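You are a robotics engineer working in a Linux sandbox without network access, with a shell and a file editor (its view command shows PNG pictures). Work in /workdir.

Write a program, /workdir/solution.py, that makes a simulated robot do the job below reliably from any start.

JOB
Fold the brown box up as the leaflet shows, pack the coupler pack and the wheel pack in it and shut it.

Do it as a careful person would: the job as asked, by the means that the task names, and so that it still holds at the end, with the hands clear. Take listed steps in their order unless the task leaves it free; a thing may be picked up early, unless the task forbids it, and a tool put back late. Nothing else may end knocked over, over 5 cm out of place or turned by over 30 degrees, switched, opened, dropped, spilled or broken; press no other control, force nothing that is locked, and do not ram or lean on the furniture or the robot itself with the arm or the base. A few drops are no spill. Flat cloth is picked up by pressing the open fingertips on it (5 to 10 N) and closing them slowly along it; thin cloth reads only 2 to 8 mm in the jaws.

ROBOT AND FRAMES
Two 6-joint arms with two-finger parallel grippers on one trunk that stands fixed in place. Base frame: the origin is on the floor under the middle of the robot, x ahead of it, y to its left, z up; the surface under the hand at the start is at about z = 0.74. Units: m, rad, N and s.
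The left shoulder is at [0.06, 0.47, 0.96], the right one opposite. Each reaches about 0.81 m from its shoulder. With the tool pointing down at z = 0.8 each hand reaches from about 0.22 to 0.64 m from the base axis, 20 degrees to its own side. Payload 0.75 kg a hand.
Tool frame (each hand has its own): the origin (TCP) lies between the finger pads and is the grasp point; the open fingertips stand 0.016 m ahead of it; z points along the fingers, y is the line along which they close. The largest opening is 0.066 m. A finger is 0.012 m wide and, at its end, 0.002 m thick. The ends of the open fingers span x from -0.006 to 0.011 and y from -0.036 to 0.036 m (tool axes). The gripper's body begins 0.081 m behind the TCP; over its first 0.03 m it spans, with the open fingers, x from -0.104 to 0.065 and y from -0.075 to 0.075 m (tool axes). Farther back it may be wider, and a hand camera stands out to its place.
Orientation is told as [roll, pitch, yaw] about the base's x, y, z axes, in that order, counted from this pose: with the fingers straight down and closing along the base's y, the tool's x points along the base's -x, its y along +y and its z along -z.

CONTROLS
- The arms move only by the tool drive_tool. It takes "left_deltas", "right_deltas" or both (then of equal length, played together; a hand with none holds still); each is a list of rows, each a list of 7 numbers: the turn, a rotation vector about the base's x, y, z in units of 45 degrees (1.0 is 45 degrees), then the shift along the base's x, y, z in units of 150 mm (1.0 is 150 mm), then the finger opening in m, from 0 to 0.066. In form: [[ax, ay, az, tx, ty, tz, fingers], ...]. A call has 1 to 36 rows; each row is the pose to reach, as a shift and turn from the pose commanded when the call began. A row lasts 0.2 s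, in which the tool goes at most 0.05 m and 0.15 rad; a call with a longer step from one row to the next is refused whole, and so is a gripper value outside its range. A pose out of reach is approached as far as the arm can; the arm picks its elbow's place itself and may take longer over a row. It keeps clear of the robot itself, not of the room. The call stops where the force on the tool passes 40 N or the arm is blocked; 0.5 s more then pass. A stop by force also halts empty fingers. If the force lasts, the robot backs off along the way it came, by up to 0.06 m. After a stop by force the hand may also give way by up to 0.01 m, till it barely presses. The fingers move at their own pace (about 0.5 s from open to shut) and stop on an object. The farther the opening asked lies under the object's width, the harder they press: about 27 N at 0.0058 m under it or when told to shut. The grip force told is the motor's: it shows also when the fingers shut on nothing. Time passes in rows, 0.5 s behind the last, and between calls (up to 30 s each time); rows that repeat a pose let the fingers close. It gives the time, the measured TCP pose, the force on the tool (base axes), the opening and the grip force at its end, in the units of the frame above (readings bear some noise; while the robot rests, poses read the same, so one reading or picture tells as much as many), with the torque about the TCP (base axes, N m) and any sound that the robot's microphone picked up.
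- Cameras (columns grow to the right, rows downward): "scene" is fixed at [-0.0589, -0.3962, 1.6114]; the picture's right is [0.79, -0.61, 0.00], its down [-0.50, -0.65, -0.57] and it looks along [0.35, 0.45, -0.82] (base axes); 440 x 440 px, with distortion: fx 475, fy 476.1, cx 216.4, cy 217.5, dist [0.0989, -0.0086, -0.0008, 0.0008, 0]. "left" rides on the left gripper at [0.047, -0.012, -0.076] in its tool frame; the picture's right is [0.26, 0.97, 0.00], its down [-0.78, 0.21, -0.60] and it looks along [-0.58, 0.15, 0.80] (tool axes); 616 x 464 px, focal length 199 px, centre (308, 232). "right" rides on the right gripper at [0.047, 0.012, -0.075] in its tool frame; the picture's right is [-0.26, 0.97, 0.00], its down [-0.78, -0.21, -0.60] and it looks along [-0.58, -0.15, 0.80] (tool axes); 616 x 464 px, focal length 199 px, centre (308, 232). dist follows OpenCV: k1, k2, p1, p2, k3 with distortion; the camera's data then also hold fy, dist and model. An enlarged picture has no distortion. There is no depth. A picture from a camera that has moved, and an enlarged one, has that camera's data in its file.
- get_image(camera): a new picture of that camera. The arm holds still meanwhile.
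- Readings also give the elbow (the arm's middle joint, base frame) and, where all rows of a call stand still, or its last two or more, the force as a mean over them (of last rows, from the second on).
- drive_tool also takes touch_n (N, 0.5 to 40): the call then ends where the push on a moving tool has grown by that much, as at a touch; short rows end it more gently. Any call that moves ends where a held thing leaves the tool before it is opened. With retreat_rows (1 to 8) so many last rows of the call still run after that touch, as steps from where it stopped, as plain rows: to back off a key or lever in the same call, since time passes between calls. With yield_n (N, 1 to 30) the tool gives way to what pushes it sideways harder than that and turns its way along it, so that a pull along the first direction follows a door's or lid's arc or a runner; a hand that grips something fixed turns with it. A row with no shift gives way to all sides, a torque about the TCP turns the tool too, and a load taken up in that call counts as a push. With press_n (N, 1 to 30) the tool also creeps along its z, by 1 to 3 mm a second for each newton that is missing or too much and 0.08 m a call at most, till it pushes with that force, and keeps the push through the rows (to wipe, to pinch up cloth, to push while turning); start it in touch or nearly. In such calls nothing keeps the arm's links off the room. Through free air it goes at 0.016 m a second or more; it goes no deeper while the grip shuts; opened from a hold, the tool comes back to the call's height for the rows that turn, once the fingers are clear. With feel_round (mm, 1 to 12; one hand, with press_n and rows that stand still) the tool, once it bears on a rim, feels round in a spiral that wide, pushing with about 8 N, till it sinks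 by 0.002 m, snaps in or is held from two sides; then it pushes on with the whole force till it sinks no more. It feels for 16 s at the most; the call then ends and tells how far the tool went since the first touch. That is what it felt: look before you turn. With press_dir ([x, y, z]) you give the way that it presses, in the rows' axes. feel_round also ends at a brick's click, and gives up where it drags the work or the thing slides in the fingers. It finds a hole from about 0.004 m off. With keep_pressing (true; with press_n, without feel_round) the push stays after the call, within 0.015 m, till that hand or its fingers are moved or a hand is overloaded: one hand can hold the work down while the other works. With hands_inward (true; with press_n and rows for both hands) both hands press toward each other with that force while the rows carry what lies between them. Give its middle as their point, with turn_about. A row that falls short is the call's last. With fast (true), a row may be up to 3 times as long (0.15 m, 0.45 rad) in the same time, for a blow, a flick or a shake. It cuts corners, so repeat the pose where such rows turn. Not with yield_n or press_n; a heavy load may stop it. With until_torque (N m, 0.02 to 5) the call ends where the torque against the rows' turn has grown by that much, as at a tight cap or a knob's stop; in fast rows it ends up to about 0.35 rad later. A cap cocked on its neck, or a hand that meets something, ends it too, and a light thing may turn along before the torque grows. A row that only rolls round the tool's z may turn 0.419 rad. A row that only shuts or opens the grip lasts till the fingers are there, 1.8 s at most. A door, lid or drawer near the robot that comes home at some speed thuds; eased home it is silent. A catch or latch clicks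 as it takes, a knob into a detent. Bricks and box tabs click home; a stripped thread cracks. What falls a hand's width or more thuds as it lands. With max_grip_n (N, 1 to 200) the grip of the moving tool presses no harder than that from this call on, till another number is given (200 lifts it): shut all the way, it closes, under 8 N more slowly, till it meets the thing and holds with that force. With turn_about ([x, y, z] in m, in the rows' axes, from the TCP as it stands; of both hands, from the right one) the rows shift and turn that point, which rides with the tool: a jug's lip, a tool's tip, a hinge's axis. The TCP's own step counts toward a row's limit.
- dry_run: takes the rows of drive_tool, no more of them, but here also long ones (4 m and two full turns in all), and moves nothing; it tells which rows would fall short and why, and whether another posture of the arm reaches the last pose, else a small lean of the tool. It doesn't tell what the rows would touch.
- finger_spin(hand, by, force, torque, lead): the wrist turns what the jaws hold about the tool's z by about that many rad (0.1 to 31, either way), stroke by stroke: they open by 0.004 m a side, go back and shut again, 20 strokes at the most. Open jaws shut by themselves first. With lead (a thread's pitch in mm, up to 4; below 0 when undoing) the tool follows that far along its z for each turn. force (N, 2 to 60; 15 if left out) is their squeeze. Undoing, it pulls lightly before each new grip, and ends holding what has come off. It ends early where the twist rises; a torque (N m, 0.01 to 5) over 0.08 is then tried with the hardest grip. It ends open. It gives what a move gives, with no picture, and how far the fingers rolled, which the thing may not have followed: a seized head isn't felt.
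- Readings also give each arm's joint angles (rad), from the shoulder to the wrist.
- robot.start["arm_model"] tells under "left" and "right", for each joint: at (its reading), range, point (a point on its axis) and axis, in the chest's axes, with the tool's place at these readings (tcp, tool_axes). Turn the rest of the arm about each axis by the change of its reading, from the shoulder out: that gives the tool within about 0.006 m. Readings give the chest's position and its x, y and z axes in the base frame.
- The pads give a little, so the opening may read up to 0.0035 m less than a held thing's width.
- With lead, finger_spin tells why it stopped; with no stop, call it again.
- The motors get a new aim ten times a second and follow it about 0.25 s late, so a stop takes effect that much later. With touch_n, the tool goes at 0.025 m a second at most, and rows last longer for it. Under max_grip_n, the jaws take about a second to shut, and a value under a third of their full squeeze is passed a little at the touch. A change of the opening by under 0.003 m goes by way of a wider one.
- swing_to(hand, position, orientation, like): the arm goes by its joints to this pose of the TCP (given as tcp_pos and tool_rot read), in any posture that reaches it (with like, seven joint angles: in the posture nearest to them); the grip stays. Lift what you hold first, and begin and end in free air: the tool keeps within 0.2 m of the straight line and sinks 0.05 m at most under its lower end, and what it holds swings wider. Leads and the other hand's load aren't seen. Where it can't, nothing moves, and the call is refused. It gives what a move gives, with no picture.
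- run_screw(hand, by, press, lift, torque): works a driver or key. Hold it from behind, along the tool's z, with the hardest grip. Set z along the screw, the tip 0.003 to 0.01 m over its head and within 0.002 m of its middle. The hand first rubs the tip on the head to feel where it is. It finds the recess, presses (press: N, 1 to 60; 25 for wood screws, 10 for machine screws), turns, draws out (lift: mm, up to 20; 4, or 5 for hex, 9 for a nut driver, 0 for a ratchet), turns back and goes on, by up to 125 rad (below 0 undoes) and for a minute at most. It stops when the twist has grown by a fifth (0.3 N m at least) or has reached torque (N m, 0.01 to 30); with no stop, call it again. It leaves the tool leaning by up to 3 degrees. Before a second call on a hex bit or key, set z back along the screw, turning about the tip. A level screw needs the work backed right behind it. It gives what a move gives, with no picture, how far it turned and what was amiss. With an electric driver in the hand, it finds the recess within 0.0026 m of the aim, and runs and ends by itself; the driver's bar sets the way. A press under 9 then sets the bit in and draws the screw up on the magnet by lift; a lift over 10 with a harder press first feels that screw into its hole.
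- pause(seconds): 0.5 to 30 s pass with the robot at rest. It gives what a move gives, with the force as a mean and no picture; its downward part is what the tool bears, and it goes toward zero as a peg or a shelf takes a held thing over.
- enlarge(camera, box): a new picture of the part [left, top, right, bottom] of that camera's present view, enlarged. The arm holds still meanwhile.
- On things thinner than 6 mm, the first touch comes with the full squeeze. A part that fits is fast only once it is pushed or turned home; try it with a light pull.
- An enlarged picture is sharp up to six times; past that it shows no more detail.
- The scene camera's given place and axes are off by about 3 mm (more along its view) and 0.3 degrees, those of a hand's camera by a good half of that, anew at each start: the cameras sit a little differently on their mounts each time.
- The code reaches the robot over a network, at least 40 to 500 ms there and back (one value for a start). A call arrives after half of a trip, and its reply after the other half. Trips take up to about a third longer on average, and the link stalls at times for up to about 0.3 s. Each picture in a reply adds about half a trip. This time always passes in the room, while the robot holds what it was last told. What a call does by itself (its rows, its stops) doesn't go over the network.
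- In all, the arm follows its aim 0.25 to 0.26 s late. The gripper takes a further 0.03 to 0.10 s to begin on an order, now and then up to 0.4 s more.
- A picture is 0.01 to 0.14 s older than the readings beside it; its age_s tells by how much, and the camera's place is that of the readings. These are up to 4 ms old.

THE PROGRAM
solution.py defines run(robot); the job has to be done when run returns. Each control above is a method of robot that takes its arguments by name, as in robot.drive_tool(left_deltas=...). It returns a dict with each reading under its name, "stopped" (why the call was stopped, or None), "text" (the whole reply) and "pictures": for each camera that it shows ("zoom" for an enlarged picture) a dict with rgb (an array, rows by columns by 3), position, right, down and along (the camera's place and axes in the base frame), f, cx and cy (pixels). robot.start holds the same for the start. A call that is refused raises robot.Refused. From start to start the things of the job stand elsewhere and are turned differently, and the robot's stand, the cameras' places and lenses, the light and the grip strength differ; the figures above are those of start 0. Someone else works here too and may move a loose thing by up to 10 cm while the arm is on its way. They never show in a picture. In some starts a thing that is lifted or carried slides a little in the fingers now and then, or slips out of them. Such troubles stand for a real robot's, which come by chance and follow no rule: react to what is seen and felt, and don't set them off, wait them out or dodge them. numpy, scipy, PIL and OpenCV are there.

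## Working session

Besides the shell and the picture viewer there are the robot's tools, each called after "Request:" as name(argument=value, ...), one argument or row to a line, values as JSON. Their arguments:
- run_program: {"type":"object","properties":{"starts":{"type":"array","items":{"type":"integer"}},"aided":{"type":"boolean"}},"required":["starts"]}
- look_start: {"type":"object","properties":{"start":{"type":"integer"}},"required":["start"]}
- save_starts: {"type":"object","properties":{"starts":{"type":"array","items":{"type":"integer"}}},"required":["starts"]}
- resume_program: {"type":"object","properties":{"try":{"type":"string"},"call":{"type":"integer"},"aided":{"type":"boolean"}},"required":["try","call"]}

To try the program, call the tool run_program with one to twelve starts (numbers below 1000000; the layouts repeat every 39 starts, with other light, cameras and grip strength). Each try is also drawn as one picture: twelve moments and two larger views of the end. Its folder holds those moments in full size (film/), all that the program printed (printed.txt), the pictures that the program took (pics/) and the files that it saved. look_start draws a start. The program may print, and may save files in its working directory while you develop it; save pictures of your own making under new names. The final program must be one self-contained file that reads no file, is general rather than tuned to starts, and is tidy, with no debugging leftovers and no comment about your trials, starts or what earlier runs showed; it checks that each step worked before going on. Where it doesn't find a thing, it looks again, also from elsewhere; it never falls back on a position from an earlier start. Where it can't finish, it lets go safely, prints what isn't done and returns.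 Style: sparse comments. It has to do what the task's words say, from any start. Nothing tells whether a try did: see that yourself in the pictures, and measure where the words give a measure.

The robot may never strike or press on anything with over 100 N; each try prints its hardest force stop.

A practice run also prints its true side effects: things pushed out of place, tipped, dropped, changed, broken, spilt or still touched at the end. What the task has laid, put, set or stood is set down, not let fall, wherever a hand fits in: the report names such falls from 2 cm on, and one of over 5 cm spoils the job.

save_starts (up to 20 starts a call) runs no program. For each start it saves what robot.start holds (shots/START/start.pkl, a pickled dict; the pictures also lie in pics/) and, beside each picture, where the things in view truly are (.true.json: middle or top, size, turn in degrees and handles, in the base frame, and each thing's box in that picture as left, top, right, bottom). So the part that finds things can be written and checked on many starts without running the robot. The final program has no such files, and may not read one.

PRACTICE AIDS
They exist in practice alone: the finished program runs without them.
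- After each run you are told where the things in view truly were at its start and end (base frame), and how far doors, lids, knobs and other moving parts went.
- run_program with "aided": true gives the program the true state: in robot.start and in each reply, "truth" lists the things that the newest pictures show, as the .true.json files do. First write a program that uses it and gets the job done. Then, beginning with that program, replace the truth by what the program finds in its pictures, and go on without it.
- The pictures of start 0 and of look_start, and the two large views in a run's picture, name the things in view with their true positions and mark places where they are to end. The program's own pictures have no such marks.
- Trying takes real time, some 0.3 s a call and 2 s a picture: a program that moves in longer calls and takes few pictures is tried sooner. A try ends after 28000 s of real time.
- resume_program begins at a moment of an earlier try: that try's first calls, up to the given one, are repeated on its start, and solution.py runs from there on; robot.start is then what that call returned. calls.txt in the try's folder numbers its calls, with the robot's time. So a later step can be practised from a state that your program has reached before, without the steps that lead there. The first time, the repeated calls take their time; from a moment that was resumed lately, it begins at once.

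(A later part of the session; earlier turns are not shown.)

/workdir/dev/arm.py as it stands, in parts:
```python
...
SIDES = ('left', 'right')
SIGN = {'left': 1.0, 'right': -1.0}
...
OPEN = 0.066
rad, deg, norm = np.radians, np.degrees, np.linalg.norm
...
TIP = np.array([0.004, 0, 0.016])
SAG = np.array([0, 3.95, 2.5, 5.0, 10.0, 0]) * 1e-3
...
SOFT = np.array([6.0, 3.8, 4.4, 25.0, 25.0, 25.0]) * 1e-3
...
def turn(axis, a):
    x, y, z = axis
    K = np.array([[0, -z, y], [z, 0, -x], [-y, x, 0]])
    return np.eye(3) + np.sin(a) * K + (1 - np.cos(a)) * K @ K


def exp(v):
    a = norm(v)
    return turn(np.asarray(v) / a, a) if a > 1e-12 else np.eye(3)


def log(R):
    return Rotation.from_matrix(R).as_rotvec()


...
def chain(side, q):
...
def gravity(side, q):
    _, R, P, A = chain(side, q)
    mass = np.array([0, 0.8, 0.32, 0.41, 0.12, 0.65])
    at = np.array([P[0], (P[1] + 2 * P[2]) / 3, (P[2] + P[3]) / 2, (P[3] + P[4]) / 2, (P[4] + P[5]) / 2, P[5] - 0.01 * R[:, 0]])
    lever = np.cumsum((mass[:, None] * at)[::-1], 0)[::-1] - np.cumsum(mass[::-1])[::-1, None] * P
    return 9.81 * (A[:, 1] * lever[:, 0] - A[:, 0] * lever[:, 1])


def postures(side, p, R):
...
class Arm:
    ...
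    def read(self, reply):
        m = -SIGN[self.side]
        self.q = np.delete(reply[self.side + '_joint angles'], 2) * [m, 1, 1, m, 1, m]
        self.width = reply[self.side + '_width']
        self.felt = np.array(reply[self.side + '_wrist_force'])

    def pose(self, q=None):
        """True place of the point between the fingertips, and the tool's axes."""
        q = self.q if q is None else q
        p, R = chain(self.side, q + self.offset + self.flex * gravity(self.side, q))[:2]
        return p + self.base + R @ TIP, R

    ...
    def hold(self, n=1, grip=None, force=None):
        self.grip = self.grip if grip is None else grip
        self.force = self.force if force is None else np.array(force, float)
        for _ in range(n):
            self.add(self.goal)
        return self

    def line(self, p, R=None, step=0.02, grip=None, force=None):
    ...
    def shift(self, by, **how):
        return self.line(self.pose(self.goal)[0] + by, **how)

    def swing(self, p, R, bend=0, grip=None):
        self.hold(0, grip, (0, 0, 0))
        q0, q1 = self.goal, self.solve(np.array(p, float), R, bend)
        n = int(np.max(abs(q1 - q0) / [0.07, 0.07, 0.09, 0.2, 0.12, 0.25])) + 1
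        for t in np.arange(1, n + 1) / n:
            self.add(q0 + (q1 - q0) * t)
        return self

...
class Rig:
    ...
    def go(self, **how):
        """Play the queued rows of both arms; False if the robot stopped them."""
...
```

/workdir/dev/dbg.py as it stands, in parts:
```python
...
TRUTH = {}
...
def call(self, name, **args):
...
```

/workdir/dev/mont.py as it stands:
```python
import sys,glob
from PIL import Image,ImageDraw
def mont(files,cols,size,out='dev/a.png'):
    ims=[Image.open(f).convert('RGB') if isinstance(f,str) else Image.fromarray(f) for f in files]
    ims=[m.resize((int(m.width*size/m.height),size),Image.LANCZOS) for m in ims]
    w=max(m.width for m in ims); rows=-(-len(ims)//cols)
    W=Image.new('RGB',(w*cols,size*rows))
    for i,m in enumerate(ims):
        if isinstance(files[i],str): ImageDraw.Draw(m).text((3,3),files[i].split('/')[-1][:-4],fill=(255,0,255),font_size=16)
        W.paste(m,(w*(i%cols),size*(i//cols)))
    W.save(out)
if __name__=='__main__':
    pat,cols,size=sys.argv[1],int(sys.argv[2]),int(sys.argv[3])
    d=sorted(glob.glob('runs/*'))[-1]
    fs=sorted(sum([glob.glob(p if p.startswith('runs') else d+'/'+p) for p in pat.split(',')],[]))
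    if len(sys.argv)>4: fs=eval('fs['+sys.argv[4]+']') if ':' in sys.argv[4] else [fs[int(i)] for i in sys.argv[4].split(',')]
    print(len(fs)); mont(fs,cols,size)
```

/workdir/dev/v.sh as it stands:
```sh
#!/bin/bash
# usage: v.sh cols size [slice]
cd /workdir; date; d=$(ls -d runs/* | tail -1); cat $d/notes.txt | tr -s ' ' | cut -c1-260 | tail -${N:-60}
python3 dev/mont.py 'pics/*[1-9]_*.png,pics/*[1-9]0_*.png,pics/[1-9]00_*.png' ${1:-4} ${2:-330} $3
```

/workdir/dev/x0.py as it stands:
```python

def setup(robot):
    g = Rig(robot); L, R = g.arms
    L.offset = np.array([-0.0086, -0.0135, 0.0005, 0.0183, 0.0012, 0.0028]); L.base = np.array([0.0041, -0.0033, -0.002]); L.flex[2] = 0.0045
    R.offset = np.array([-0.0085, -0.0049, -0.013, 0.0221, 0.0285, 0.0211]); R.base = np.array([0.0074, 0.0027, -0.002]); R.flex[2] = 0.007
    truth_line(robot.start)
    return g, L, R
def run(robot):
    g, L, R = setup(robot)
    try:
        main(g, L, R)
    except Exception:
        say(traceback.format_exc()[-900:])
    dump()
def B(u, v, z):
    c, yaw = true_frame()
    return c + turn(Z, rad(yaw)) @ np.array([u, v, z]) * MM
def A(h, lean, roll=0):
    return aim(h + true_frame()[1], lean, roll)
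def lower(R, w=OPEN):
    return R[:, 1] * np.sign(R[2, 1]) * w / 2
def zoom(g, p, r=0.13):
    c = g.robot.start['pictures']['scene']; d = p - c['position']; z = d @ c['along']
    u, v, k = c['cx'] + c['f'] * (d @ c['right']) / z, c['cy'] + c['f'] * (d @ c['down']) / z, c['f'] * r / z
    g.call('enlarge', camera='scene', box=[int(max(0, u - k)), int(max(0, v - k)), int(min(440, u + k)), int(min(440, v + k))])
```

View /workdir/dev/a.png

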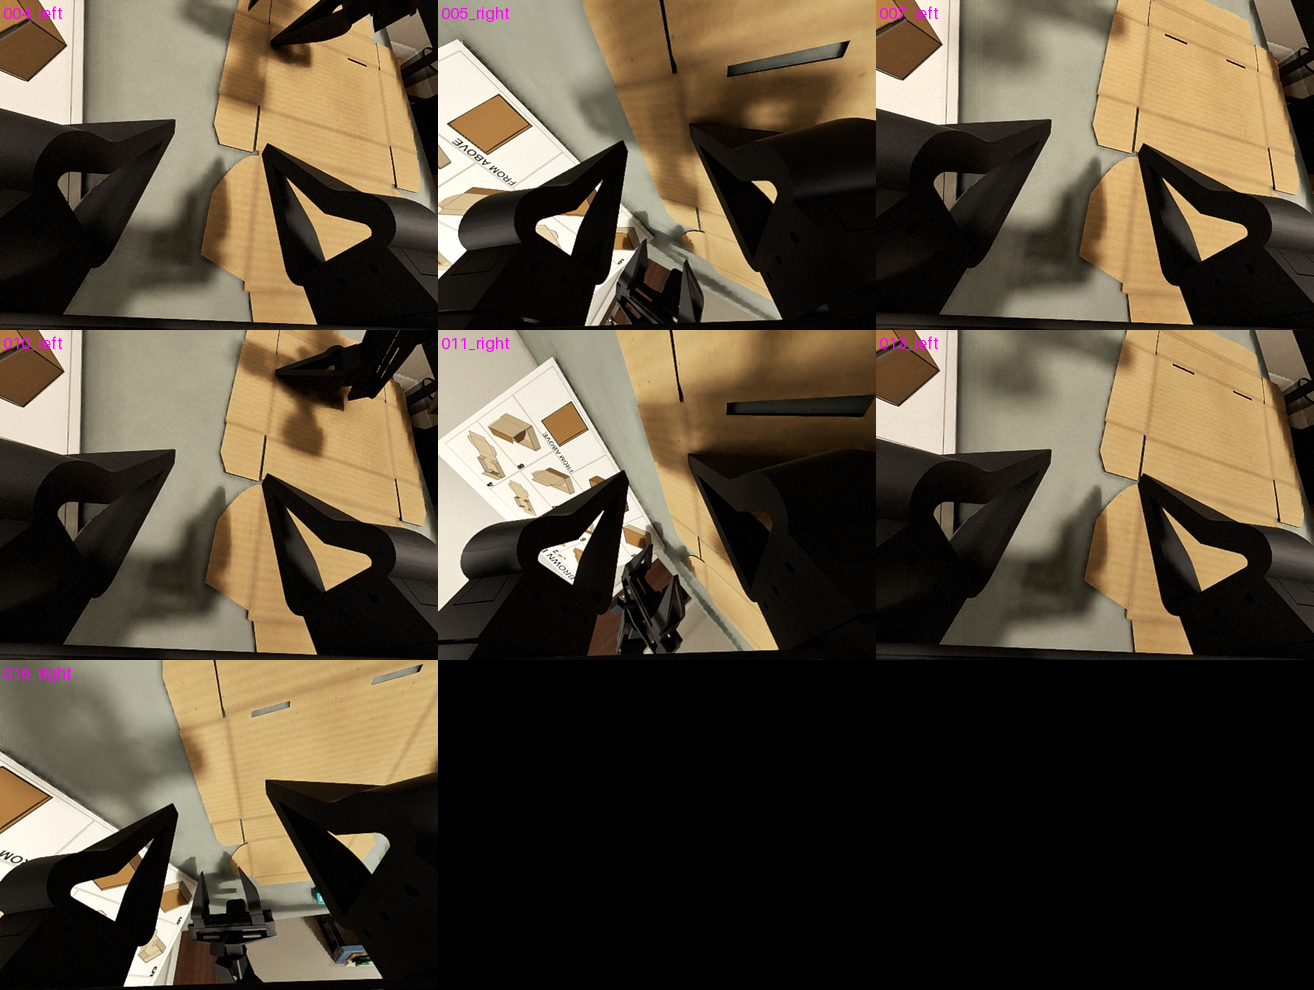

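```bash
cd /workdir && cat >> dev/x0.py <<'EOF'
CAM = {'left': ([0.047, -0.012, -0.076], [[0.26, 0.97, 0], [-0.78, 0.21, -0.6], [-0.58, 0.15, 0.8]]), 'right': ([0.047, 0.012, -0.075], [[-0.26, 0.97, 0], [-0.78, -0.21, -0.6], [-0.58, -0.15, 0.8]])}
def peek(g, arm, p, r=0.04):
    t, R = arm.pose(); c, M = CAM[arm.side]
    d = np.array(M) @ (R.T @ (p - t) + TIP - c)
    u, v, k = 308 + 199.2 * d[0] / d[2], 232 + 199.2 * d[1] / d[2], 199.2 * r / d[2]
    g.call('enlarge', camera=arm.side, box=[int(max(0, u - k)), int(max(0, v - k * .75)), int(min(616, u + k)), int(min(464, v + k * .75))])
EOF
cat > dev/e6.py <<'EOF'
def main(g, L, R):
    U, V = B(1000, 0, 0) - B(0, 0, 0), B(0, 1000, 0) - B(0, 0, 0)
    R8 = A(90, 3)
    def at(inner, tilt, w):
        return inner + turn(V, rad(-tilt)) @ U * w / 2, turn(V, rad(-tilt)) @ R8
    L.swing(B(135, 110, 90), A(-90, 45, 0), bend=0).line(B(135, 110, 25))
    t0, f = -3, 14
    look = lambda: peek(g, L, B(120, -30, 15), 0.05)
    R.swing(*at(B(85, -30, 70), t0, OPEN), bend=1).line(*at(B(85, -30, 12), t0, OPEN), step=0.015); g.go()
    p = B(85, -30, 2)
    R.line(*at(p, t0, OPEN), step=0.003).hold(1, force=(0, 0, -f)); g.go(); look()
    R.hold(2, grip=0.054); g.go(); look()
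    p = p + U * 0.0035
    for ts in ((0, 3), (7, 11, 15), (20, 25, 30), (35, 40, 45, 50)):
        for t in ts:
            R.line(*at(p, t, 0.059 - 0.004 * (t / 50) ** 2), grip=0.054 if t < 10 else 0.0508 if t < 30 else 0.0476)
        g.go(); look()
    R.hold(2, grip=OPEN, force=(0, 0, 0)).shift(0.06 * Z).line(*at(B(75, -30, 90), 0, OPEN)); g.go()
    look()
    g.call('pause', seconds=5)
    g.call('get_image', camera='right')
EOF
cat dev/arm.py dev/dbg.py dev/x0.py dev/e6.py > solution.py; python3 dev/mock.py
```

```text
mock ok, 22 s
```

Request:
run_program(
  starts=[1],
  aided=true,
)

```text
start 1: the program ran to its end; ended at 28 s after 17 calls; force stops 0; side effects: none; picture: runs/017_start1/film.png
truly, at the start (base frame, m): brown box middle [0.357, -0.009, 0.741], turned -8.0 degrees; coupler pack middle [0.313, 0.369, 0.748], turned 94.0 degrees; brown box inside top [0.357, -0.008, 0.743], turned -8.0 degrees; wheel pack middle [0.481, -0.398, 0.748], turned 45.0 degrees; brown box inner wall middle [0.337, -0.16, 0.741], turned to -0.0 degrees (shut 90.0, open 0.0); brown box right front ear middle [0.465, -0.12, 0.741], turned to -0.0 degrees (shut 90.0, open 0.0); brown box wall top middle [0.34, -0.132, 0.741], turned to -0.0 degrees (shut 90.0, open 0.0); brown box front wall middle [0.344, -0.103, 0.741], turned to -0.0 degrees (shut 90.0, open 0.0); brown box back wall middle [0.37, 0.084, 0.741], turned to -0.0 degrees (shut 90.0, open 0.0); brown box lid middle [0.382, 0.173, 0.741], turned to -0.0 degrees (shut 90.0, open 0.0); brown box right side middle [0.478, -0.026, 0.741], turned to 0.0 degrees (shut 90.0, open 0.0); brown box left back ear middle [0.249, 0.1, 0.741], turned to 0.0 degrees (shut 90.0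, open 0.0); brown box left lid wing middle [0.272, 0.191, 0.741], turned to 0.0 degrees (shut 90.0, open 0.0); brown box left front ear middle [0.223, -0.087, 0.741], turned to -0.0 degrees (shut 90.0, open 0.0); brown box lid flap middle [0.393, 0.257, 0.741], turned to 0.0 degrees (shut 90.0, open 0.0); brown box left side middle [0.236, 0.007, 0.741], turned to 0.0 degrees (shut 90.0, open 0.0)
truly, at the end (base frame, m): brown box middle [0.352, -0.01, 0.742], turned -9.0 degrees; coupler pack middle [0.313, 0.369, 0.748], turned 94.0 degrees; brown box inside top [0.353, -0.008, 0.743], turned -9.0 degrees; wheel pack middle [0.481, -0.398, 0.748], turned 45.0 degrees; brown box right back ear middle [0.488, 0.064, 0.743], turned to 0.3 degrees (shut 90.0, open 0.0); brown box right lid wing middle [0.491, 0.158, 0.742], turned to 0.1 degrees (shut 90.0, open 0.0); brown box right side middle [0.473, -0.029, 0.743], turned to 2.5 degrees (shut 90.0, open 0.0); brown box right front ear middle [0.458, -0.122, 0.743], turned to 0.3 degrees (shut 90.0, open 0.0); brown box back wall middle [0.367, 0.084, 0.742], turned to -0.0 degrees (shut 90.0, open 0.0); brown box lid middle [0.381, 0.172, 0.741], turned to 0.0 degrees (shut 90.0, open 0.0); brown box front wall middle [0.338, -0.103, 0.742], turned to 0.3 degrees (shut 90.0, open 0.0); brown box wall top middle [0.333, -0.132, 0.742], turned to -0.0 degrees (shut 90.0, open 0.0); brown box inner wall middle [0.329, -0.16, 0.742], turned to -0.0 degrees (shut 90.0, open 0.0); brown box lid flap middle [0.394, 0.256, 0.741], turned to -0.0 degrees (shut 90.0, open 0.0); box leaflet middle [0.737, 0.017, 0.873], turned -79.0 degrees; brown box left side middle [0.232, 0.009, 0.742], turned to 0.0 degrees (shut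 90.0, open 0.0)
truly, parts that move: brown box inner wall turns from 90 (shut) to 0 (open) degrees: -0 at the start, -0 to -0 on the way, -0 at the end; brown box right front ear turns from 90 (shut) to 0 (open) degrees: -0 at the start, -0 to 0.3 on the way, 0.3 at the end; brown box wall top turns from 90 (shut) to 0 (open) degrees: -0 at the start, -0 to -0 on the way, -0 at the end; brown box front wall turns from 90 (shut) to 0 (open) degrees: -0 at the start, -0 to 0.4 on the way, 0.3 at the end; brown box back wall turns from 90 (shut) to 0 (open) degrees: -0 at the start, -0 to -0 on the way, -0 at the end; brown box lid turns from 90 (shut) to 0 (open) degrees: -0 at the start, -0 to -0 on the way, 0 at the end; brown box right side turns from 90 (shut) to 0 (open) degrees: 0 at the start, 0 to 18.4 on the way, 2.5 at the end; brown box left back ear turns from 90 (shut) to 0 (open) degrees: 0 at the start, 0 to 0 on the way, 0 at the end
```

```bash
cd /workdir && dev/v.sh 3 380
```

```text
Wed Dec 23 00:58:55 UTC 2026
1 drive 5.8 l: e[ 3.2 -0.8 -0.9] F[-9. 5. 2.] w66.0/0 r: e[-0.6 1.2 -1. ] F[1. 1. 4.] w66.0/0
2 drive 7.4 r: e[-1.5 1.6 -0.2] F[-5. -6. 17.] w65.6/0
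3 pic left box [0.357, -0.009, 0.741] -8.0 t0 
4 drive 13.3 r: e[-1.2 1.4 -0.5] F[-2. -3. 19.] w58.7/14
5 pic left box [0.356, -0.009, 0.741] -8.0 t0 
6 drive 14.3 r: e[-2.1 -0.3 -0.6] F[12. 11. 6.] w56.1/7
7 pic left box [0.354, -0.009, 0.741] -8.0 t0 sR=7
8 drive 15.6 r: e[-2.4 -1.5 -0.2] F[ 9. 10. 8.] w52.9/6
9 pic left box [0.353, -0.009, 0.741] -9.0 t0 sR=18
10 drive 17.4 r: e[-3.7 -1.5 -1.7] F[6. 8. 6.] w46.6/0
11 pic left box [0.353, -0.01, 0.742] -9.0 t0 sR=2
12 drive 18.9 r: e[-2.6 -0.1 -2.4] F[ 0. -2. 21.] w45.1/0
13 pic left box [0.353, -0.01, 0.742] -9.0 t0 sR=2
14 drive 22.4 r: e[1.1 0.7 0.7] F[-10. -10. 1.] w66.0/0
15 pic left box [0.352, -0.01, 0.742] -9.0 t0 sR=2
16 pause 28.0
17 pic right box [0.352, -0.01, 0.742] -9.0 t0 sR=2
8
```

View /workdir/dev/a.png

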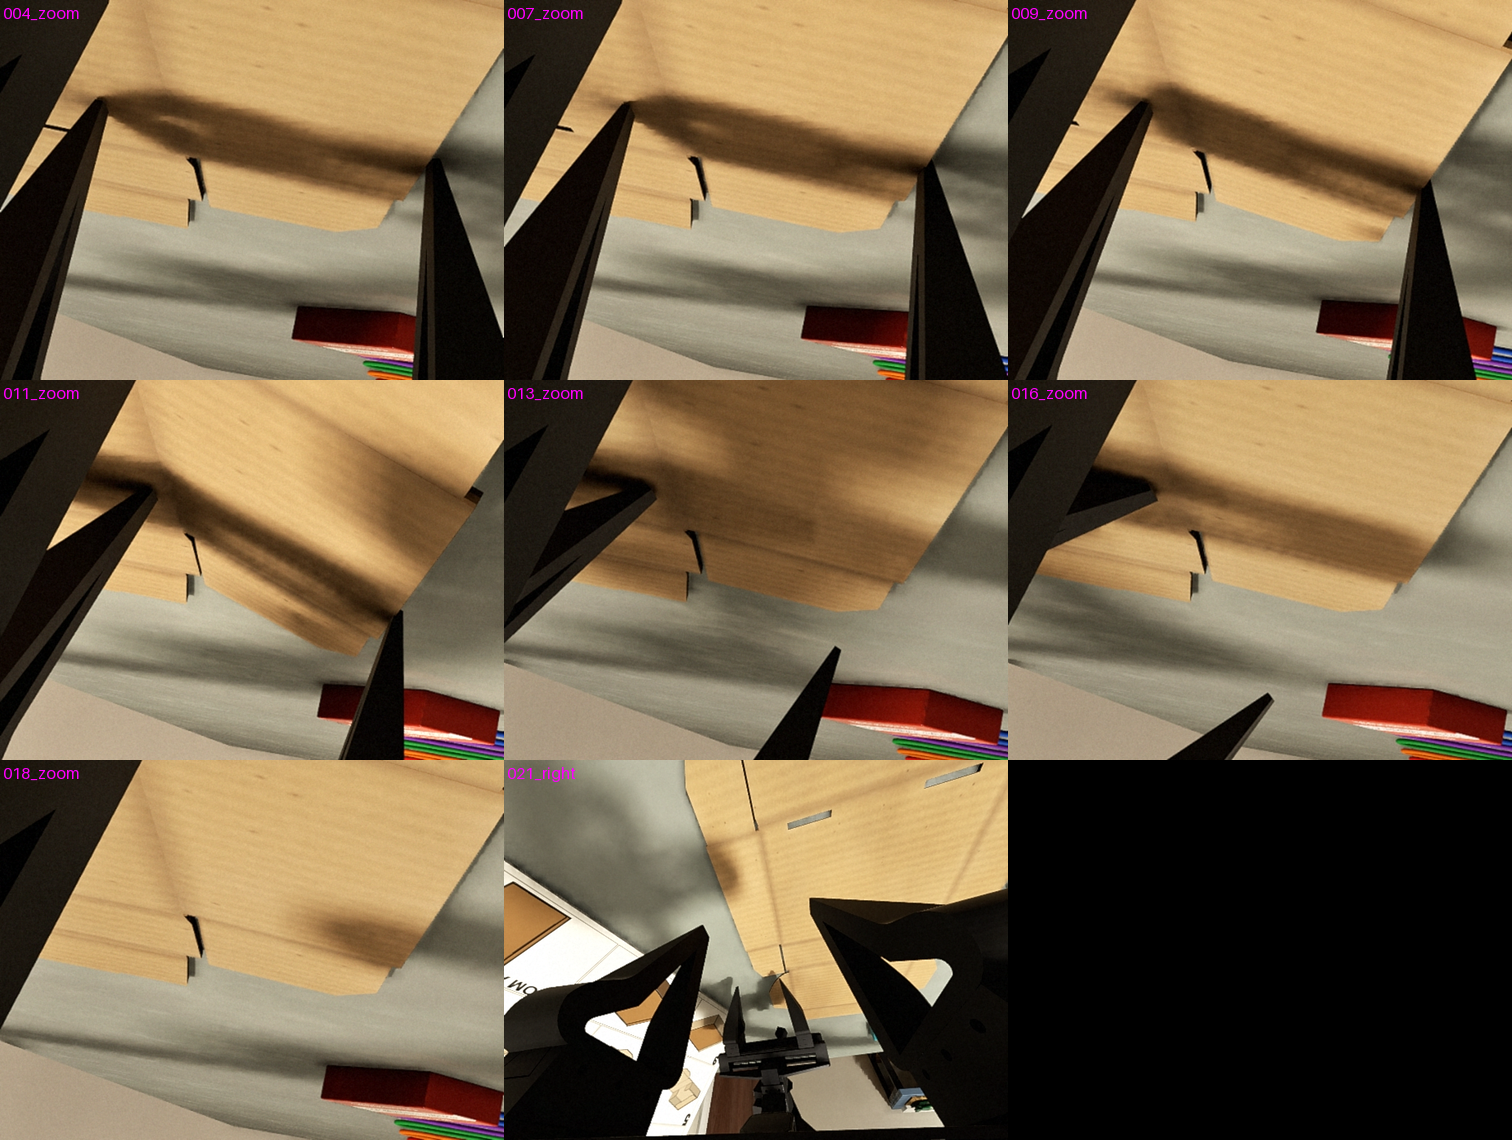

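```bash
cd /workdir && cat > dev/e6.py <<'EOF'
def main(g, L, R):
    U, V = B(1000, 0, 0) - B(0, 0, 0), B(0, 1000, 0) - B(0, 0, 0)
    R8 = A(90, 3)
    def at(inner, tilt, w):
        return inner + turn(V, rad(-tilt)) @ U * w / 2, turn(V, rad(-tilt)) @ R8
    L.swing(B(135, 110, 90), A(-90, 45, 0), bend=0).line(B(135, 110, 25))
    t0, f = -3, 14
    look = lambda: peek(g, L, B(120, -30, 20), 0.06)
    R.swing(*at(B(84, -30, 70), t0, OPEN), bend=1).line(*at(B(84, -30, 12), t0, OPEN), step=0.015)
    p = B(84, -30, 2)
    R.line(*at(p, t0, OPEN), step=0.003).hold(1, force=(0, 0, -f)); g.go()
    R.line(*at(p, -2, 0.063), grip=0.055, force=(0, 0, -30)); g.go(); look()
    for ts in ((0, 3, 7, 11, 15), (20, 25, 30), (35, 40, 45), (50, 55)):
        for t in ts:
            R.line(*at(p, t, 0.061 - 0.005 * (t / 50) ** 2), grip=0.055 if t < 10 else 0.0518 if t < 30 else 0.0486 if t < 45 else 0.0454)
        g.go(); look()
    R.hold(2, grip=OPEN, force=(0, 0, 0)).shift(0.06 * Z - 0.03 * U).line(*at(B(75, -30, 90), 0, OPEN)); g.go()
    look()
    g.call('pause', seconds=20)
    g.call('get_image', camera='right')
EOF
cat dev/arm.py dev/dbg.py dev/x0.py dev/e6.py > solution.py; python3 dev/mock.py
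```

```text
mock ok, 37 s
```

Request:
run_program(
  starts=[1],
  aided=true,
)

```text
start 1: the program ran to its end; ended at 39 s after 15 calls; force stops 1, the hardest at 40 N; side effects: none; picture: runs/018_start1/film.png
truly, at the start (base frame, m): brown box middle [0.357, -0.009, 0.741], turned -8.0 degrees; coupler pack middle [0.313, 0.369, 0.748], turned 94.0 degrees; brown box inside top [0.357, -0.008, 0.743], turned -8.0 degrees; wheel pack middle [0.481, -0.398, 0.748], turned 45.0 degrees; brown box inner wall middle [0.337, -0.16, 0.741], turned to -0.0 degrees (shut 90.0, open 0.0); brown box right front ear middle [0.465, -0.12, 0.741], turned to -0.0 degrees (shut 90.0, open 0.0); brown box wall top middle [0.34, -0.132, 0.741], turned to -0.0 degrees (shut 90.0, open 0.0); brown box front wall middle [0.344, -0.103, 0.741], turned to -0.0 degrees (shut 90.0, open 0.0); brown box back wall middle [0.37, 0.084, 0.741], turned to -0.0 degrees (shut 90.0, open 0.0); brown box lid middle [0.382, 0.173, 0.741], turned to -0.0 degrees (shut 90.0, open 0.0); brown box right side middle [0.478, -0.026, 0.741], turned to 0.0 degrees (shut 90.0, open 0.0); brown box left back ear middle [0.249, 0.1, 0.741], turned to 0.0 degrees (shut 90.0, open 0.0); brown box left lid wing middle [0.272, 0.191, 0.741], turned to 0.0 degrees (shut 90.0, open 0.0); brown box left front ear middle [0.223, -0.087, 0.741], turned to -0.0 degrees (shut 90.0, open 0.0); brown box lid flap middle [0.393, 0.257, 0.741], turned to 0.0 degrees (shut 90.0, open 0.0); brown box left side middle [0.236, 0.007, 0.741], turned to 0.0 degrees (shut 90.0, open 0.0)
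truly, at the end (base frame, m): brown box middle [0.341, -0.008, 0.741], turned -11.0 degrees; coupler pack middle [0.313, 0.369, 0.748], turned 94.0 degrees; brown box inside top [0.341, -0.006, 0.743], turned -11.0 degrees; wheel pack middle [0.481, -0.398, 0.748], turned 45.0 degrees; brown box right back ear middle [0.478, 0.062, 0.745], turned to 0.3 degrees (shut 90.0, open 0.0); brown box right lid wing middle [0.485, 0.155, 0.742], turned to 0.1 degrees (shut 90.0, open 0.0); brown box right side middle [0.461, -0.031, 0.744], turned to 6.5 degrees (shut 90.0, open 0.0); brown box right front ear middle [0.443, -0.124, 0.745], turned to 0.3 degrees (shut 90.0, open 0.0); brown box back wall middle [0.359, 0.085, 0.741], turned to -0.0 degrees (shut 90.0, open 0.0); brown box lid middle [0.375, 0.173, 0.742], turned to 0.0 degrees (shut 90.0, open 0.0); brown box front wall middle [0.323, -0.101, 0.742], turned to 0.2 degrees (shut 90.0, open 0.0); brown box wall top middle [0.318, -0.129, 0.742], turned to -0.1 degrees (shut 90.0, open 0.0); brown box lid flap middle [0.391, 0.257, 0.742], turned to 0.0 degrees (shut 90.0, open 0.0); brown box inner wall middle [0.312, -0.157, 0.742], turned to -0.0 degrees (shut 90.0, open 0.0); box leaflet middle [0.737, 0.017, 0.873], turned -79.0 degrees; brown box left side middle [0.221, 0.015, 0.742], turned to 0.0 degrees (shut 90.0, open 0.0)
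truly, parts that move: brown box inner wall turns from 90 (shut) to 0 (open) degrees: -0 at the start, -0 to -0 on the way, -0 at the end; brown box right front ear turns from 90 (shut) to 0 (open) degrees: -0 at the start, -0 to 0.3 on the way, 0.3 at the end; brown box wall top turns from 90 (shut) to 0 (open) degrees: -0 at the start, -0.1 to -0 on the way, -0.1 at the end; brown box front wall turns from 90 (shut) to 0 (open) degrees: -0 at the start, -0 to 0.3 on the way, 0.2 at the end; brown box back wall turns from 90 (shut) to 0 (open) degrees: -0 at the start, -0 to 0.1 on the way, -0 at the end; brown box lid turns from 90 (shut) to 0 (open) degrees: -0 at the start, -0.1 to -0 on the way, 0 at the end; brown box right side turns from 90 (shut) to 0 (open) degrees: 0 at the start, 0 to 19.7 on the way, 6.5 at the end; brown box left back ear turns from 90 (shut) to 0 (open) degrees: 0 at the start, 0 to 0 on the way, 0 at the end
```

```bash
cd /workdir && dev/v.sh 4 260
```

```text
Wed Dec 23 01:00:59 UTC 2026
1 drive 6.8 l: e[ 4.5 -0.1 -0.8] F[-9. 5. 3.] w66.0/0 r: e[-0.7 1.2 -0.2] F[ 9. 8. 22.] w65.6/0
2 drive 8.1 r: e[-0.1 -1. 0.6] F[ 8. 8. 18.] w58.7/12
3 pic left box [0.354, -0.01, 0.741] -9.0 t0 sR=1
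4 drive 9.8 r: e[-4. -5.3 -0.7] F[13. 11. 19.] w57.5/14
5 pic left box [0.351, -0.012, 0.741] -9.0 t0 sR=20
6 drive 11.6 r: e[-5.7 -5.1 -2.9] F[ 8. 9. 21.] w46.7/0
7 pic left box [0.346, -0.01, 0.742] -10.0 t0 sR=6
8 drive 13.4 r: e[-4.2 -4. -3.3] F[-2. -8. 36.] w44.7/0
9 pic left box [0.346, -0.01, 0.742] -10.0 t0 sR=6
10 drive 14.6 r: e[ 0.3 -5.6 -3.8] F[0. 0. 4.] w46.1/0 stopped in row 2 (right hand): the force on the tool passed its limit at 40 N (the readings are from after the stop); the commanded pose is now the me
11 pic left box [0.346, -0.01, 0.742] -10.0 t0 sR=6
12 drive 18.0 r: e[ 2.9 7.3 17.3] F[-10. -10. -0.] w66.0/0
13 pic left box [0.341, -0.008, 0.741] -11.0 t0 sR=6
14 pause 38.6
15 pic right box [0.341, -0.008, 0.741] -11.0 t0 sR=6
7
```

View /workdir/dev/a.png

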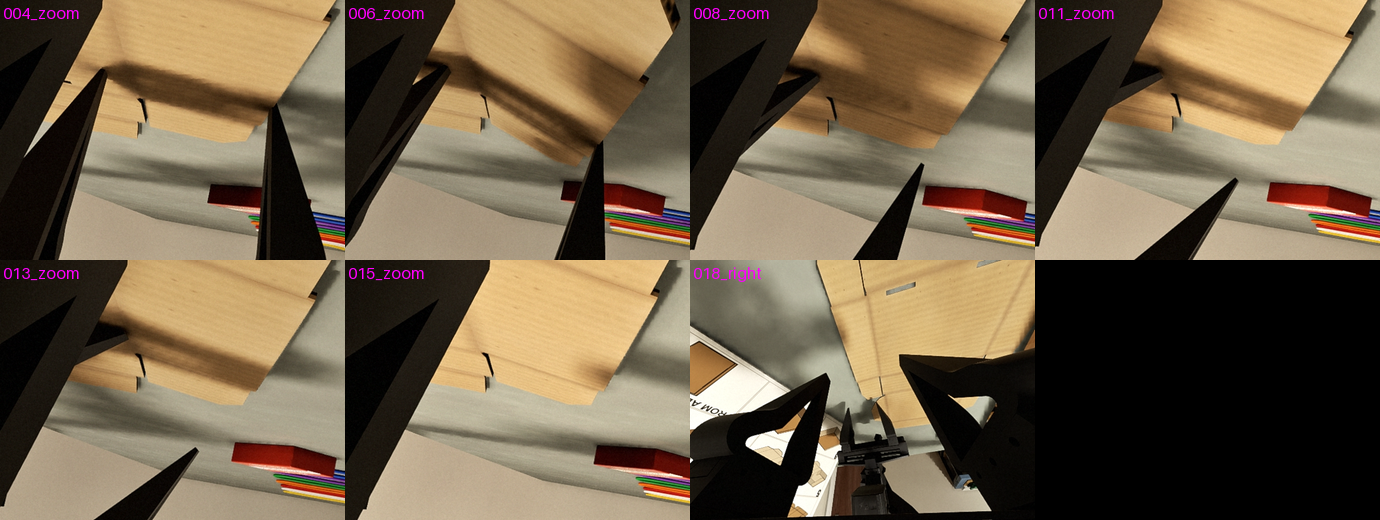

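```bash
cd /workdir && python3 - <<'EOF'
import pickle
L=pickle.load(open('runs/018_start1/log.pkl','rb'))
print(L[9][2]['text'])
EOF
cat runs/018_start1/calls.txt | cut -c1-100 | tail -5
cat > dev/e7.py <<'EOF'
def trim(g):
    for a in g.arms:
        (p, R), (p0, R0) = chain(a.side, a.q)[:2], chain(a.side, a.goal)[:2]
        a.sent = a.sent[0] + p - p0, R @ R0.T @ a.sent[1]
def main(g, L, R):
    TRUTH['brown box'] = dict(centre=[0.341, -0.008, 0.741], yaw=-11.0)
    U, V = B(1000, 0, 0) - B(0, 0, 0), B(0, 1000, 0) - B(0, 0, 0)
    RR = turn(V, rad(8)) @ A(90, 10)
    o = lower(RR)
    def P(u, z): return B(u, -30, z) + o
    RL = A(-50, 12, 150)
    L.shift(0.08 * Z).swing(B(-60, 10, 70), RL, bend=1, grip=0.0).line(B(-60, 10, 15), step=0.015)
    R.swing(P(153, 60), RR, bend=1, grip=OPEN).line(P(153, 15), step=0.015)
    g.go(); trim(g)
    L.line(B(-60, 10, 3), step=0.004).hold(1, force=(0, 0, -18))
    R.line(P(153, 0), step=0.004); g.go()
    def fold(top, z0):
        for t in np.arange(10, top + 1, 10):
            R.line(P(96.6 + 48 * np.cos(rad(t)) if t < 90 else 98 - 36 * np.tan(rad(t - 90)), max(z0, min(36, 50 * np.sin(rad(t)) - 7))))
        g.go(); g.call('get_image', camera='right')
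        R.line(P(150, 25)); g.go(); g.call('get_image', camera='right')
    R.line(P(145, 0), step=0.003)
    fold(40, 0); R.line(P(150, 3)); fold(60, 3); R.line(P(150, 10)); fold(90, 10); fold(110, 20); fold(130, 25); fold(130, 25)
    g.call('pause', seconds=20)
    g.call('get_image', camera='right')
EOF
cat dev/arm.py dev/dbg.py dev/x0.py dev/e7.py > solution.py; python3 dev/mock.py 018_start1:14
```

```text
clock: 14.6
left_tcp_pos: [0.5141, 0.0931, 0.7786]
left_tool_rot: [0.012, -0.798, -1.689]
left_wrist_force: [-4.2, 2.3, 0.6]
left_torque: [0.0, -0.18, 0.24]
left_width: 0.066
left_grasp_force: 0.0
left_joint angles: [0.464, 0.941, 0.0, 1.237, 1.0, 0.918, -1.843]
left_elbow: [0.3079, 0.346, 1.0888]
right_tcp_pos: [0.4313, -0.0442, 0.7741]
right_tool_rot: [-0.831, -0.037, 1.509]
right_wrist_force: [0.1, 0.2, 3.7]
right_torque: [-0.22, -0.06, -0.09]
right_width: 0.0461
right_grasp_force: 0.2
right_joint angles: [1.091, 0.852, 0.0, 1.47, -1.182, 0.803, 0.461]
right_elbow: [0.182, -0.2349, 1.113]
right joints allow a turn about the tool's z of: [2.618, -3.491]
chest position: [-0.0002, 0.0, 0.9598]
chest axes: [[1.0, 0.0, 0.0001], [0.0, 1.0, 0.0], [-0.0001, 0.0, 1.0]]
stops so far: 1, the hardest at 40 N
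stopped in row 2 (right hand): the force on the tool passed its limit at 40 N (the readings are from after the stop); the commanded pose is now the measured one
11 14.8 s enlarge
12 18.0 s drive_tool
13 18.0 s enlarge
14 38.6 s pause
15 38.7 s get_image
mock ok, 57 s
```

Request:
resume_program(
  try="018_start1",
  call=14,
  aided=true,
)

```text
start 1: the program ran to its end; ended at 96 s after 29 calls; force stops 1, the hardest at 40 N; side effects: spares box is still touched; picture: runs/019_start1/film.png
truly, at the start (base frame, m): brown box middle [0.357, -0.009, 0.741], turned -8.0 degrees; coupler pack middle [0.313, 0.369, 0.748], turned 94.0 degrees; brown box inside top [0.357, -0.008, 0.743], turned -8.0 degrees; wheel pack middle [0.481, -0.398, 0.748], turned 45.0 degrees; brown box inner wall middle [0.337, -0.16, 0.741], turned to -0.0 degrees (shut 90.0, open 0.0); brown box right front ear middle [0.465, -0.12, 0.741], turned to -0.0 degrees (shut 90.0, open 0.0); brown box wall top middle [0.34, -0.132, 0.741], turned to -0.0 degrees (shut 90.0, open 0.0); brown box front wall middle [0.344, -0.103, 0.741], turned to -0.0 degrees (shut 90.0, open 0.0); brown box back wall middle [0.37, 0.084, 0.741], turned to -0.0 degrees (shut 90.0, open 0.0); brown box lid middle [0.382, 0.173, 0.741], turned to -0.0 degrees (shut 90.0, open 0.0); brown box right side middle [0.478, -0.026, 0.741], turned to 0.0 degrees (shut 90.0, open 0.0); brown box left back ear middle [0.249, 0.1, 0.741], turned to 0.0 degrees (shut 90.0, open 0.0); brown box left lid wing middle [0.272, 0.191, 0.741], turned to 0.0 degrees (shut 90.0, open 0.0); brown box left front ear middle [0.223, -0.087, 0.741], turned to -0.0 degrees (shut 90.0, open 0.0); brown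 box lid flap middle [0.393, 0.257, 0.741], turned to 0.0 degrees (shut 90.0, open 0.0); brown box left side middle [0.236, 0.007, 0.741], turned to 0.0 degrees (shut 90.0, open 0.0)
truly, at the end (base frame, m): brown box middle [0.341, -0.009, 0.741], turned -11.0 degrees; coupler pack middle [0.313, 0.369, 0.748], turned 94.0 degrees; brown box inside top [0.341, -0.008, 0.743], turned -11.0 degrees; wheel pack middle [0.481, -0.398, 0.748], turned 45.0 degrees; brown box right side middle [0.46, -0.033, 0.745], turned to 7.0 degrees (shut 90.0, open 0.0); brown box left side middle [0.221, 0.015, 0.742], turned to 0.1 degrees (shut 90.0, open 0.0); brown box right front ear middle [0.441, -0.126, 0.745], turned to 0.3 degrees (shut 90.0, open 0.0); brown box left back ear middle [0.24, 0.107, 0.742], turned to 0.3 degrees (shut 90.0, open 0.0); brown box back wall middle [0.359, 0.084, 0.741], turned to 0.1 degrees (shut 90.0, open 0.0); brown box right back ear middle [0.479, 0.059, 0.745], turned to 0.3 degrees (shut 90.0, open 0.0); brown box front wall middle [0.322, -0.102, 0.742], turned to 0.2 degrees (shut 90.0, open 0.0); brown box wall top middle [0.316, -0.131, 0.742], turned to -0.1 degrees (shut 90.0, open 0.0); brown box left lid wing middle [0.269, 0.196, 0.741], turned to 0.0 degrees (shut 90.0, open 0.0); brown box lid middle [0.377, 0.171, 0.742], turned to -0.1 degrees (shut 90.0, open 0.0); brown box inner wall middle [0.311, -0.158, 0.742], turned to -0.0 degrees (shut 90.0, open 0.0); brown box right lid wing middle [0.486, 0.153, 0.742], turned to 0.1 degrees (shut 90.0, open 0.0)
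truly, parts that move: brown box inner wall turns from 90 (shut) to 0 (open) degrees: -0 at the start, -0 to -0 on the way, -0 at the end; brown box right front ear turns from 90 (shut) to 0 (open) degrees: -0 at the start, -0 to 0.3 on the way, 0.3 at the end; brown box wall top turns from 90 (shut) to 0 (open) degrees: -0 at the start, -0.1 to -0 on the way, -0.1 at the end; brown box front wall turns from 90 (shut) to 0 (open) degrees: -0 at the start, -0 to 0.3 on the way, 0.2 at the end; brown box back wall turns from 90 (shut) to 0 (open) degrees: -0 at the start, -0 to 0.1 on the way, 0.1 at the end; brown box lid turns from 90 (shut) to 0 (open) degrees: -0 at the start, -0.1 to -0 on the way, -0.1 at the end; brown box right side turns from 90 (shut) to 0 (open) degrees: 0 at the start, 0 to 19.7 on the way, 7 at the end; brown box left back ear turns from 90 (shut) to 0 (open) degrees: 0 at the start, 0 to 0.3 on the way, 0.3 at the end
```

```bash
cd /workdir && dev/v.sh 5 220
```

```text
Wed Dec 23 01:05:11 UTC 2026
1 drive 46.5 l: e[18. 4.2 46.6] F[ 5. -7. -4.] w0.0/21 r: e[ -2.8 -2.2 -14. ] F[-2. -2. 2.] w66.0/0
2 drive 48.6 l: e[-2.7 0.5 -5.8] F[ 1. -2. 3.] w0.0/21 r: e[ -2.3 -3.3 -15.1] F[-2. -1. 4.] w66.0/0
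3 drive 50.3 l: e[-3.3 2. 0.4] F[-2. 1. 22.] w0.0/22 r: e[-0.8 -2.6 -0.7] F[-0. -2. 11.] w64.8/0
4 drive 52.3 r: e[0.8 1. 2.4] F[10. 9. -5.] w66.0/0
5 pic right box [0.341, -0.009, 0.741] -11.0 t0 sR=7
6 drive 53.2 r: e[3.2 1.4 5.9] F[-10. -9. 2.] w66.0/0
7 pic right box [0.341, -0.009, 0.741] -11.0 t0 sR=7
8 drive 55.5 r: e[1.4 1.9 3.3] F[11. 10. -4.] w66.0/0
9 pic right box [0.341, -0.009, 0.741] -11.0 t0 sR=7
10 drive 56.5 r: e[2.5 0.9 4.7] F[-10. -9. 1.] w66.0/0
11 pic right box [0.341, -0.009, 0.741] -11.0 t0 sR=7
12 drive 59.2 r: e[1. 2.6 2.6] F[ 9. 9. -4.] w66.0/0
13 pic right box [0.341, -0.009, 0.741] -11.0 t0 sR=7
14 drive 60.5 r: e[1.3 0.7 4.9] F[-10. -9. 2.] w66.0/0
15 pic right box [0.341, -0.009, 0.741] -11.0 t0 sR=7
16 drive 63.4 r: e[0.7 2.4 2.9] F[ 9. 9. -3.] w66.0/0
17 pic right box [0.341, -0.009, 0.741] -11.0 t0 sR=7
18 drive 64.8 r: e[2.2 0.7 4.7] F[-10. -9. 2.] w66.0/0
19 pic right box [0.341, -0.009, 0.741] -11.0 t0 sR=7
20 drive 68.1 r: e[1.7 2.6 3.6] F[ 8. 9. -4.] w66.0/0
21 pic right box [0.341, -0.009, 0.741] -11.0 t0 sR=7
22 drive 69.8 r: e[2.8 1.3 4.5] F[-10. -9. 1.] w66.0/0
23 pic right box [0.341, -0.009, 0.741] -11.0 t0 sR=7
24 drive 73.1 r: e[1. 1.7 2.6] F[ 8. 9. -4.] w66.0/0
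25 pic right box [0.341, -0.009, 0.741] -11.0 t0 sR=7
26 drive 74.8 r: e[2.5 1.3 4.8] F[-10. -9. 2.] w66.0/0
27 pic right box [0.341, -0.009, 0.741] -11.0 t0 sR=7
28 pause 95.5
29 pic right box [0.341, -0.009, 0.741] -11.0 t0 sR=7
13
```

View /workdir/dev/a.png

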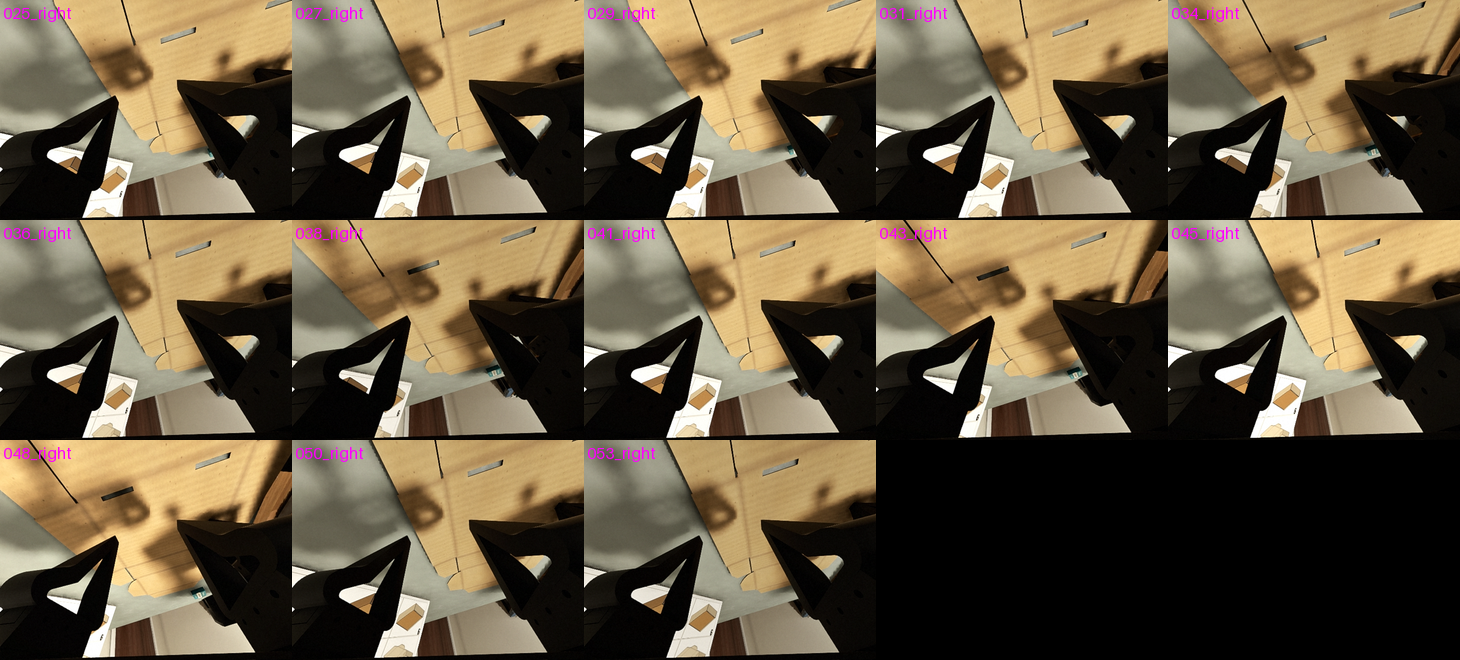

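```bash
cd /workdir && cat dev/trk.py | head -50; cat > dev/trk2.py <<'EOF'
import pickle, sys
exec(open('/workdir/dev/arm.py').read())
np.set_printoptions(precision=2, suppress=True, linewidth=200)
from scipy.optimize import least_squares
def load(run, side):
    out = []; D = np.zeros(3); W = np.eye(3)
    for e in pickle.load(open(f'/workdir/runs/{run}/log.pkl', 'rb')):
        if isinstance(e, dict): continue
        name, args, r = e[:3]
        if name != 'drive_tool':
            if name == 'swing_to': break
            continue
        if r['stopped'] or 'out of reach' in r['text']: break
        if side + '_deltas' not in args: continue
        d = np.array(args[side + '_deltas'][-1]); D = D + d[3:6] * 0.15; W = exp(d[:3] * rad(45)) @ W
        m = -SIGN[side]; q = np.delete(r[side + '_joint angles'], 2) * [m, 1, 1, m, 1, m]
        p, R, P, A = chain(side, q)
        tau = np.cross(A, p - P) @ r[side + '_wrist_force'] + A @ r[side + '_torque']
        out.append((q, D, W, tau, gravity(side, q)))
    return out
sets = [(r, s, load(r, s)) for r in sys.argv[1:] for s in SIDES]
sets = [x for x in sets if len(x[2]) > 2]
def rows(x):
    E, T, G = [], [], []
    for i, (r, s, data) in enumerate(sets):
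        q, D, W, _, _ = data[0]; p, R = chain(s, q)[:2]
        p0, R0 = p - D + x[6 * i:6 * i + 3], exp(x[6 * i + 3:6 * i + 6]) @ W.T @ R
        for q, D, W, tau, g in data:
            c = postures(s, p0 + D, W @ R0)
            c = min(c, key=lambda c: norm(c - q)) if c else q
            k = abs(q[4]) > 0.25
            E.append((c - q) * k); T.append(tau * k); G.append(g * k)
    return np.array(E), np.array(T), np.array(G)
def res(x):
    E, T, G = rows(x[12:]); return ((E + x[:6] * T + x[6:12] * G) * 1000).ravel()
s = least_squares(res, np.r_[SOFT, SAG, np.zeros(6 * len(sets))], loss='soft_l1', x_scale=1e-3)
print([(r, sd, len(d)) for r, sd, d in sets]); print(s.x[:6] * 1000, s.x[6:12] * 1000, np.median(abs(s.fun.reshape(-1, 6)), 0))
EOF
python3 dev/trk2.py 006_start8 007_start8 011_start1 013_start1 015_start1 016_start1 017_start1 019_start1
```

```text
from cal import *
import glob
log=pickle.load(open(sorted(glob.glob('runs/*'))[-1]+'/log.pkl','rb'))
f=lambda v,n=1:' '.join(f'{x:5.{n}f}' for x in v)
for s,p0 in (('right',[0.33, -0.25, 0.80]),('left',[0.40, 0.05, 0.80])):
  for i,(n,k,r) in enumerate(log[1:]):
    c=r.get('cmd',None) or c
    q=joints(r,s);p,R,_,_=chain(s,q)
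    if s=='right' or i>46: print(n[0],f((c[s][0]-p0)*1000,0),'|',f((p-c[s][0])*1000),'|',f((q-ik(s,*c[s]))*1000,0),'|',f(r[s+'_wrist_force'],0))
[('006_start8', 'left', 52), ('006_start8', 'right', 52), ('007_start8', 'left', 57), ('007_start8', 'right', 57), ('011_start1', 'right', 8), ('013_start1', 'right', 5), ('015_start1', 'right', 5), ('016_start1', 'right', 5), ('017_start1', 'right', 8), ('019_start1', 'left', 3), ('019_start1', 'right', 15)]
[ 2.96  6.29  3.16 10.34  0.08 37.11] [-21.03   2.84   1.9   32.07  16.57 310.49] [0.71 5.19 1.18 0.93 1.08 1.08]
```

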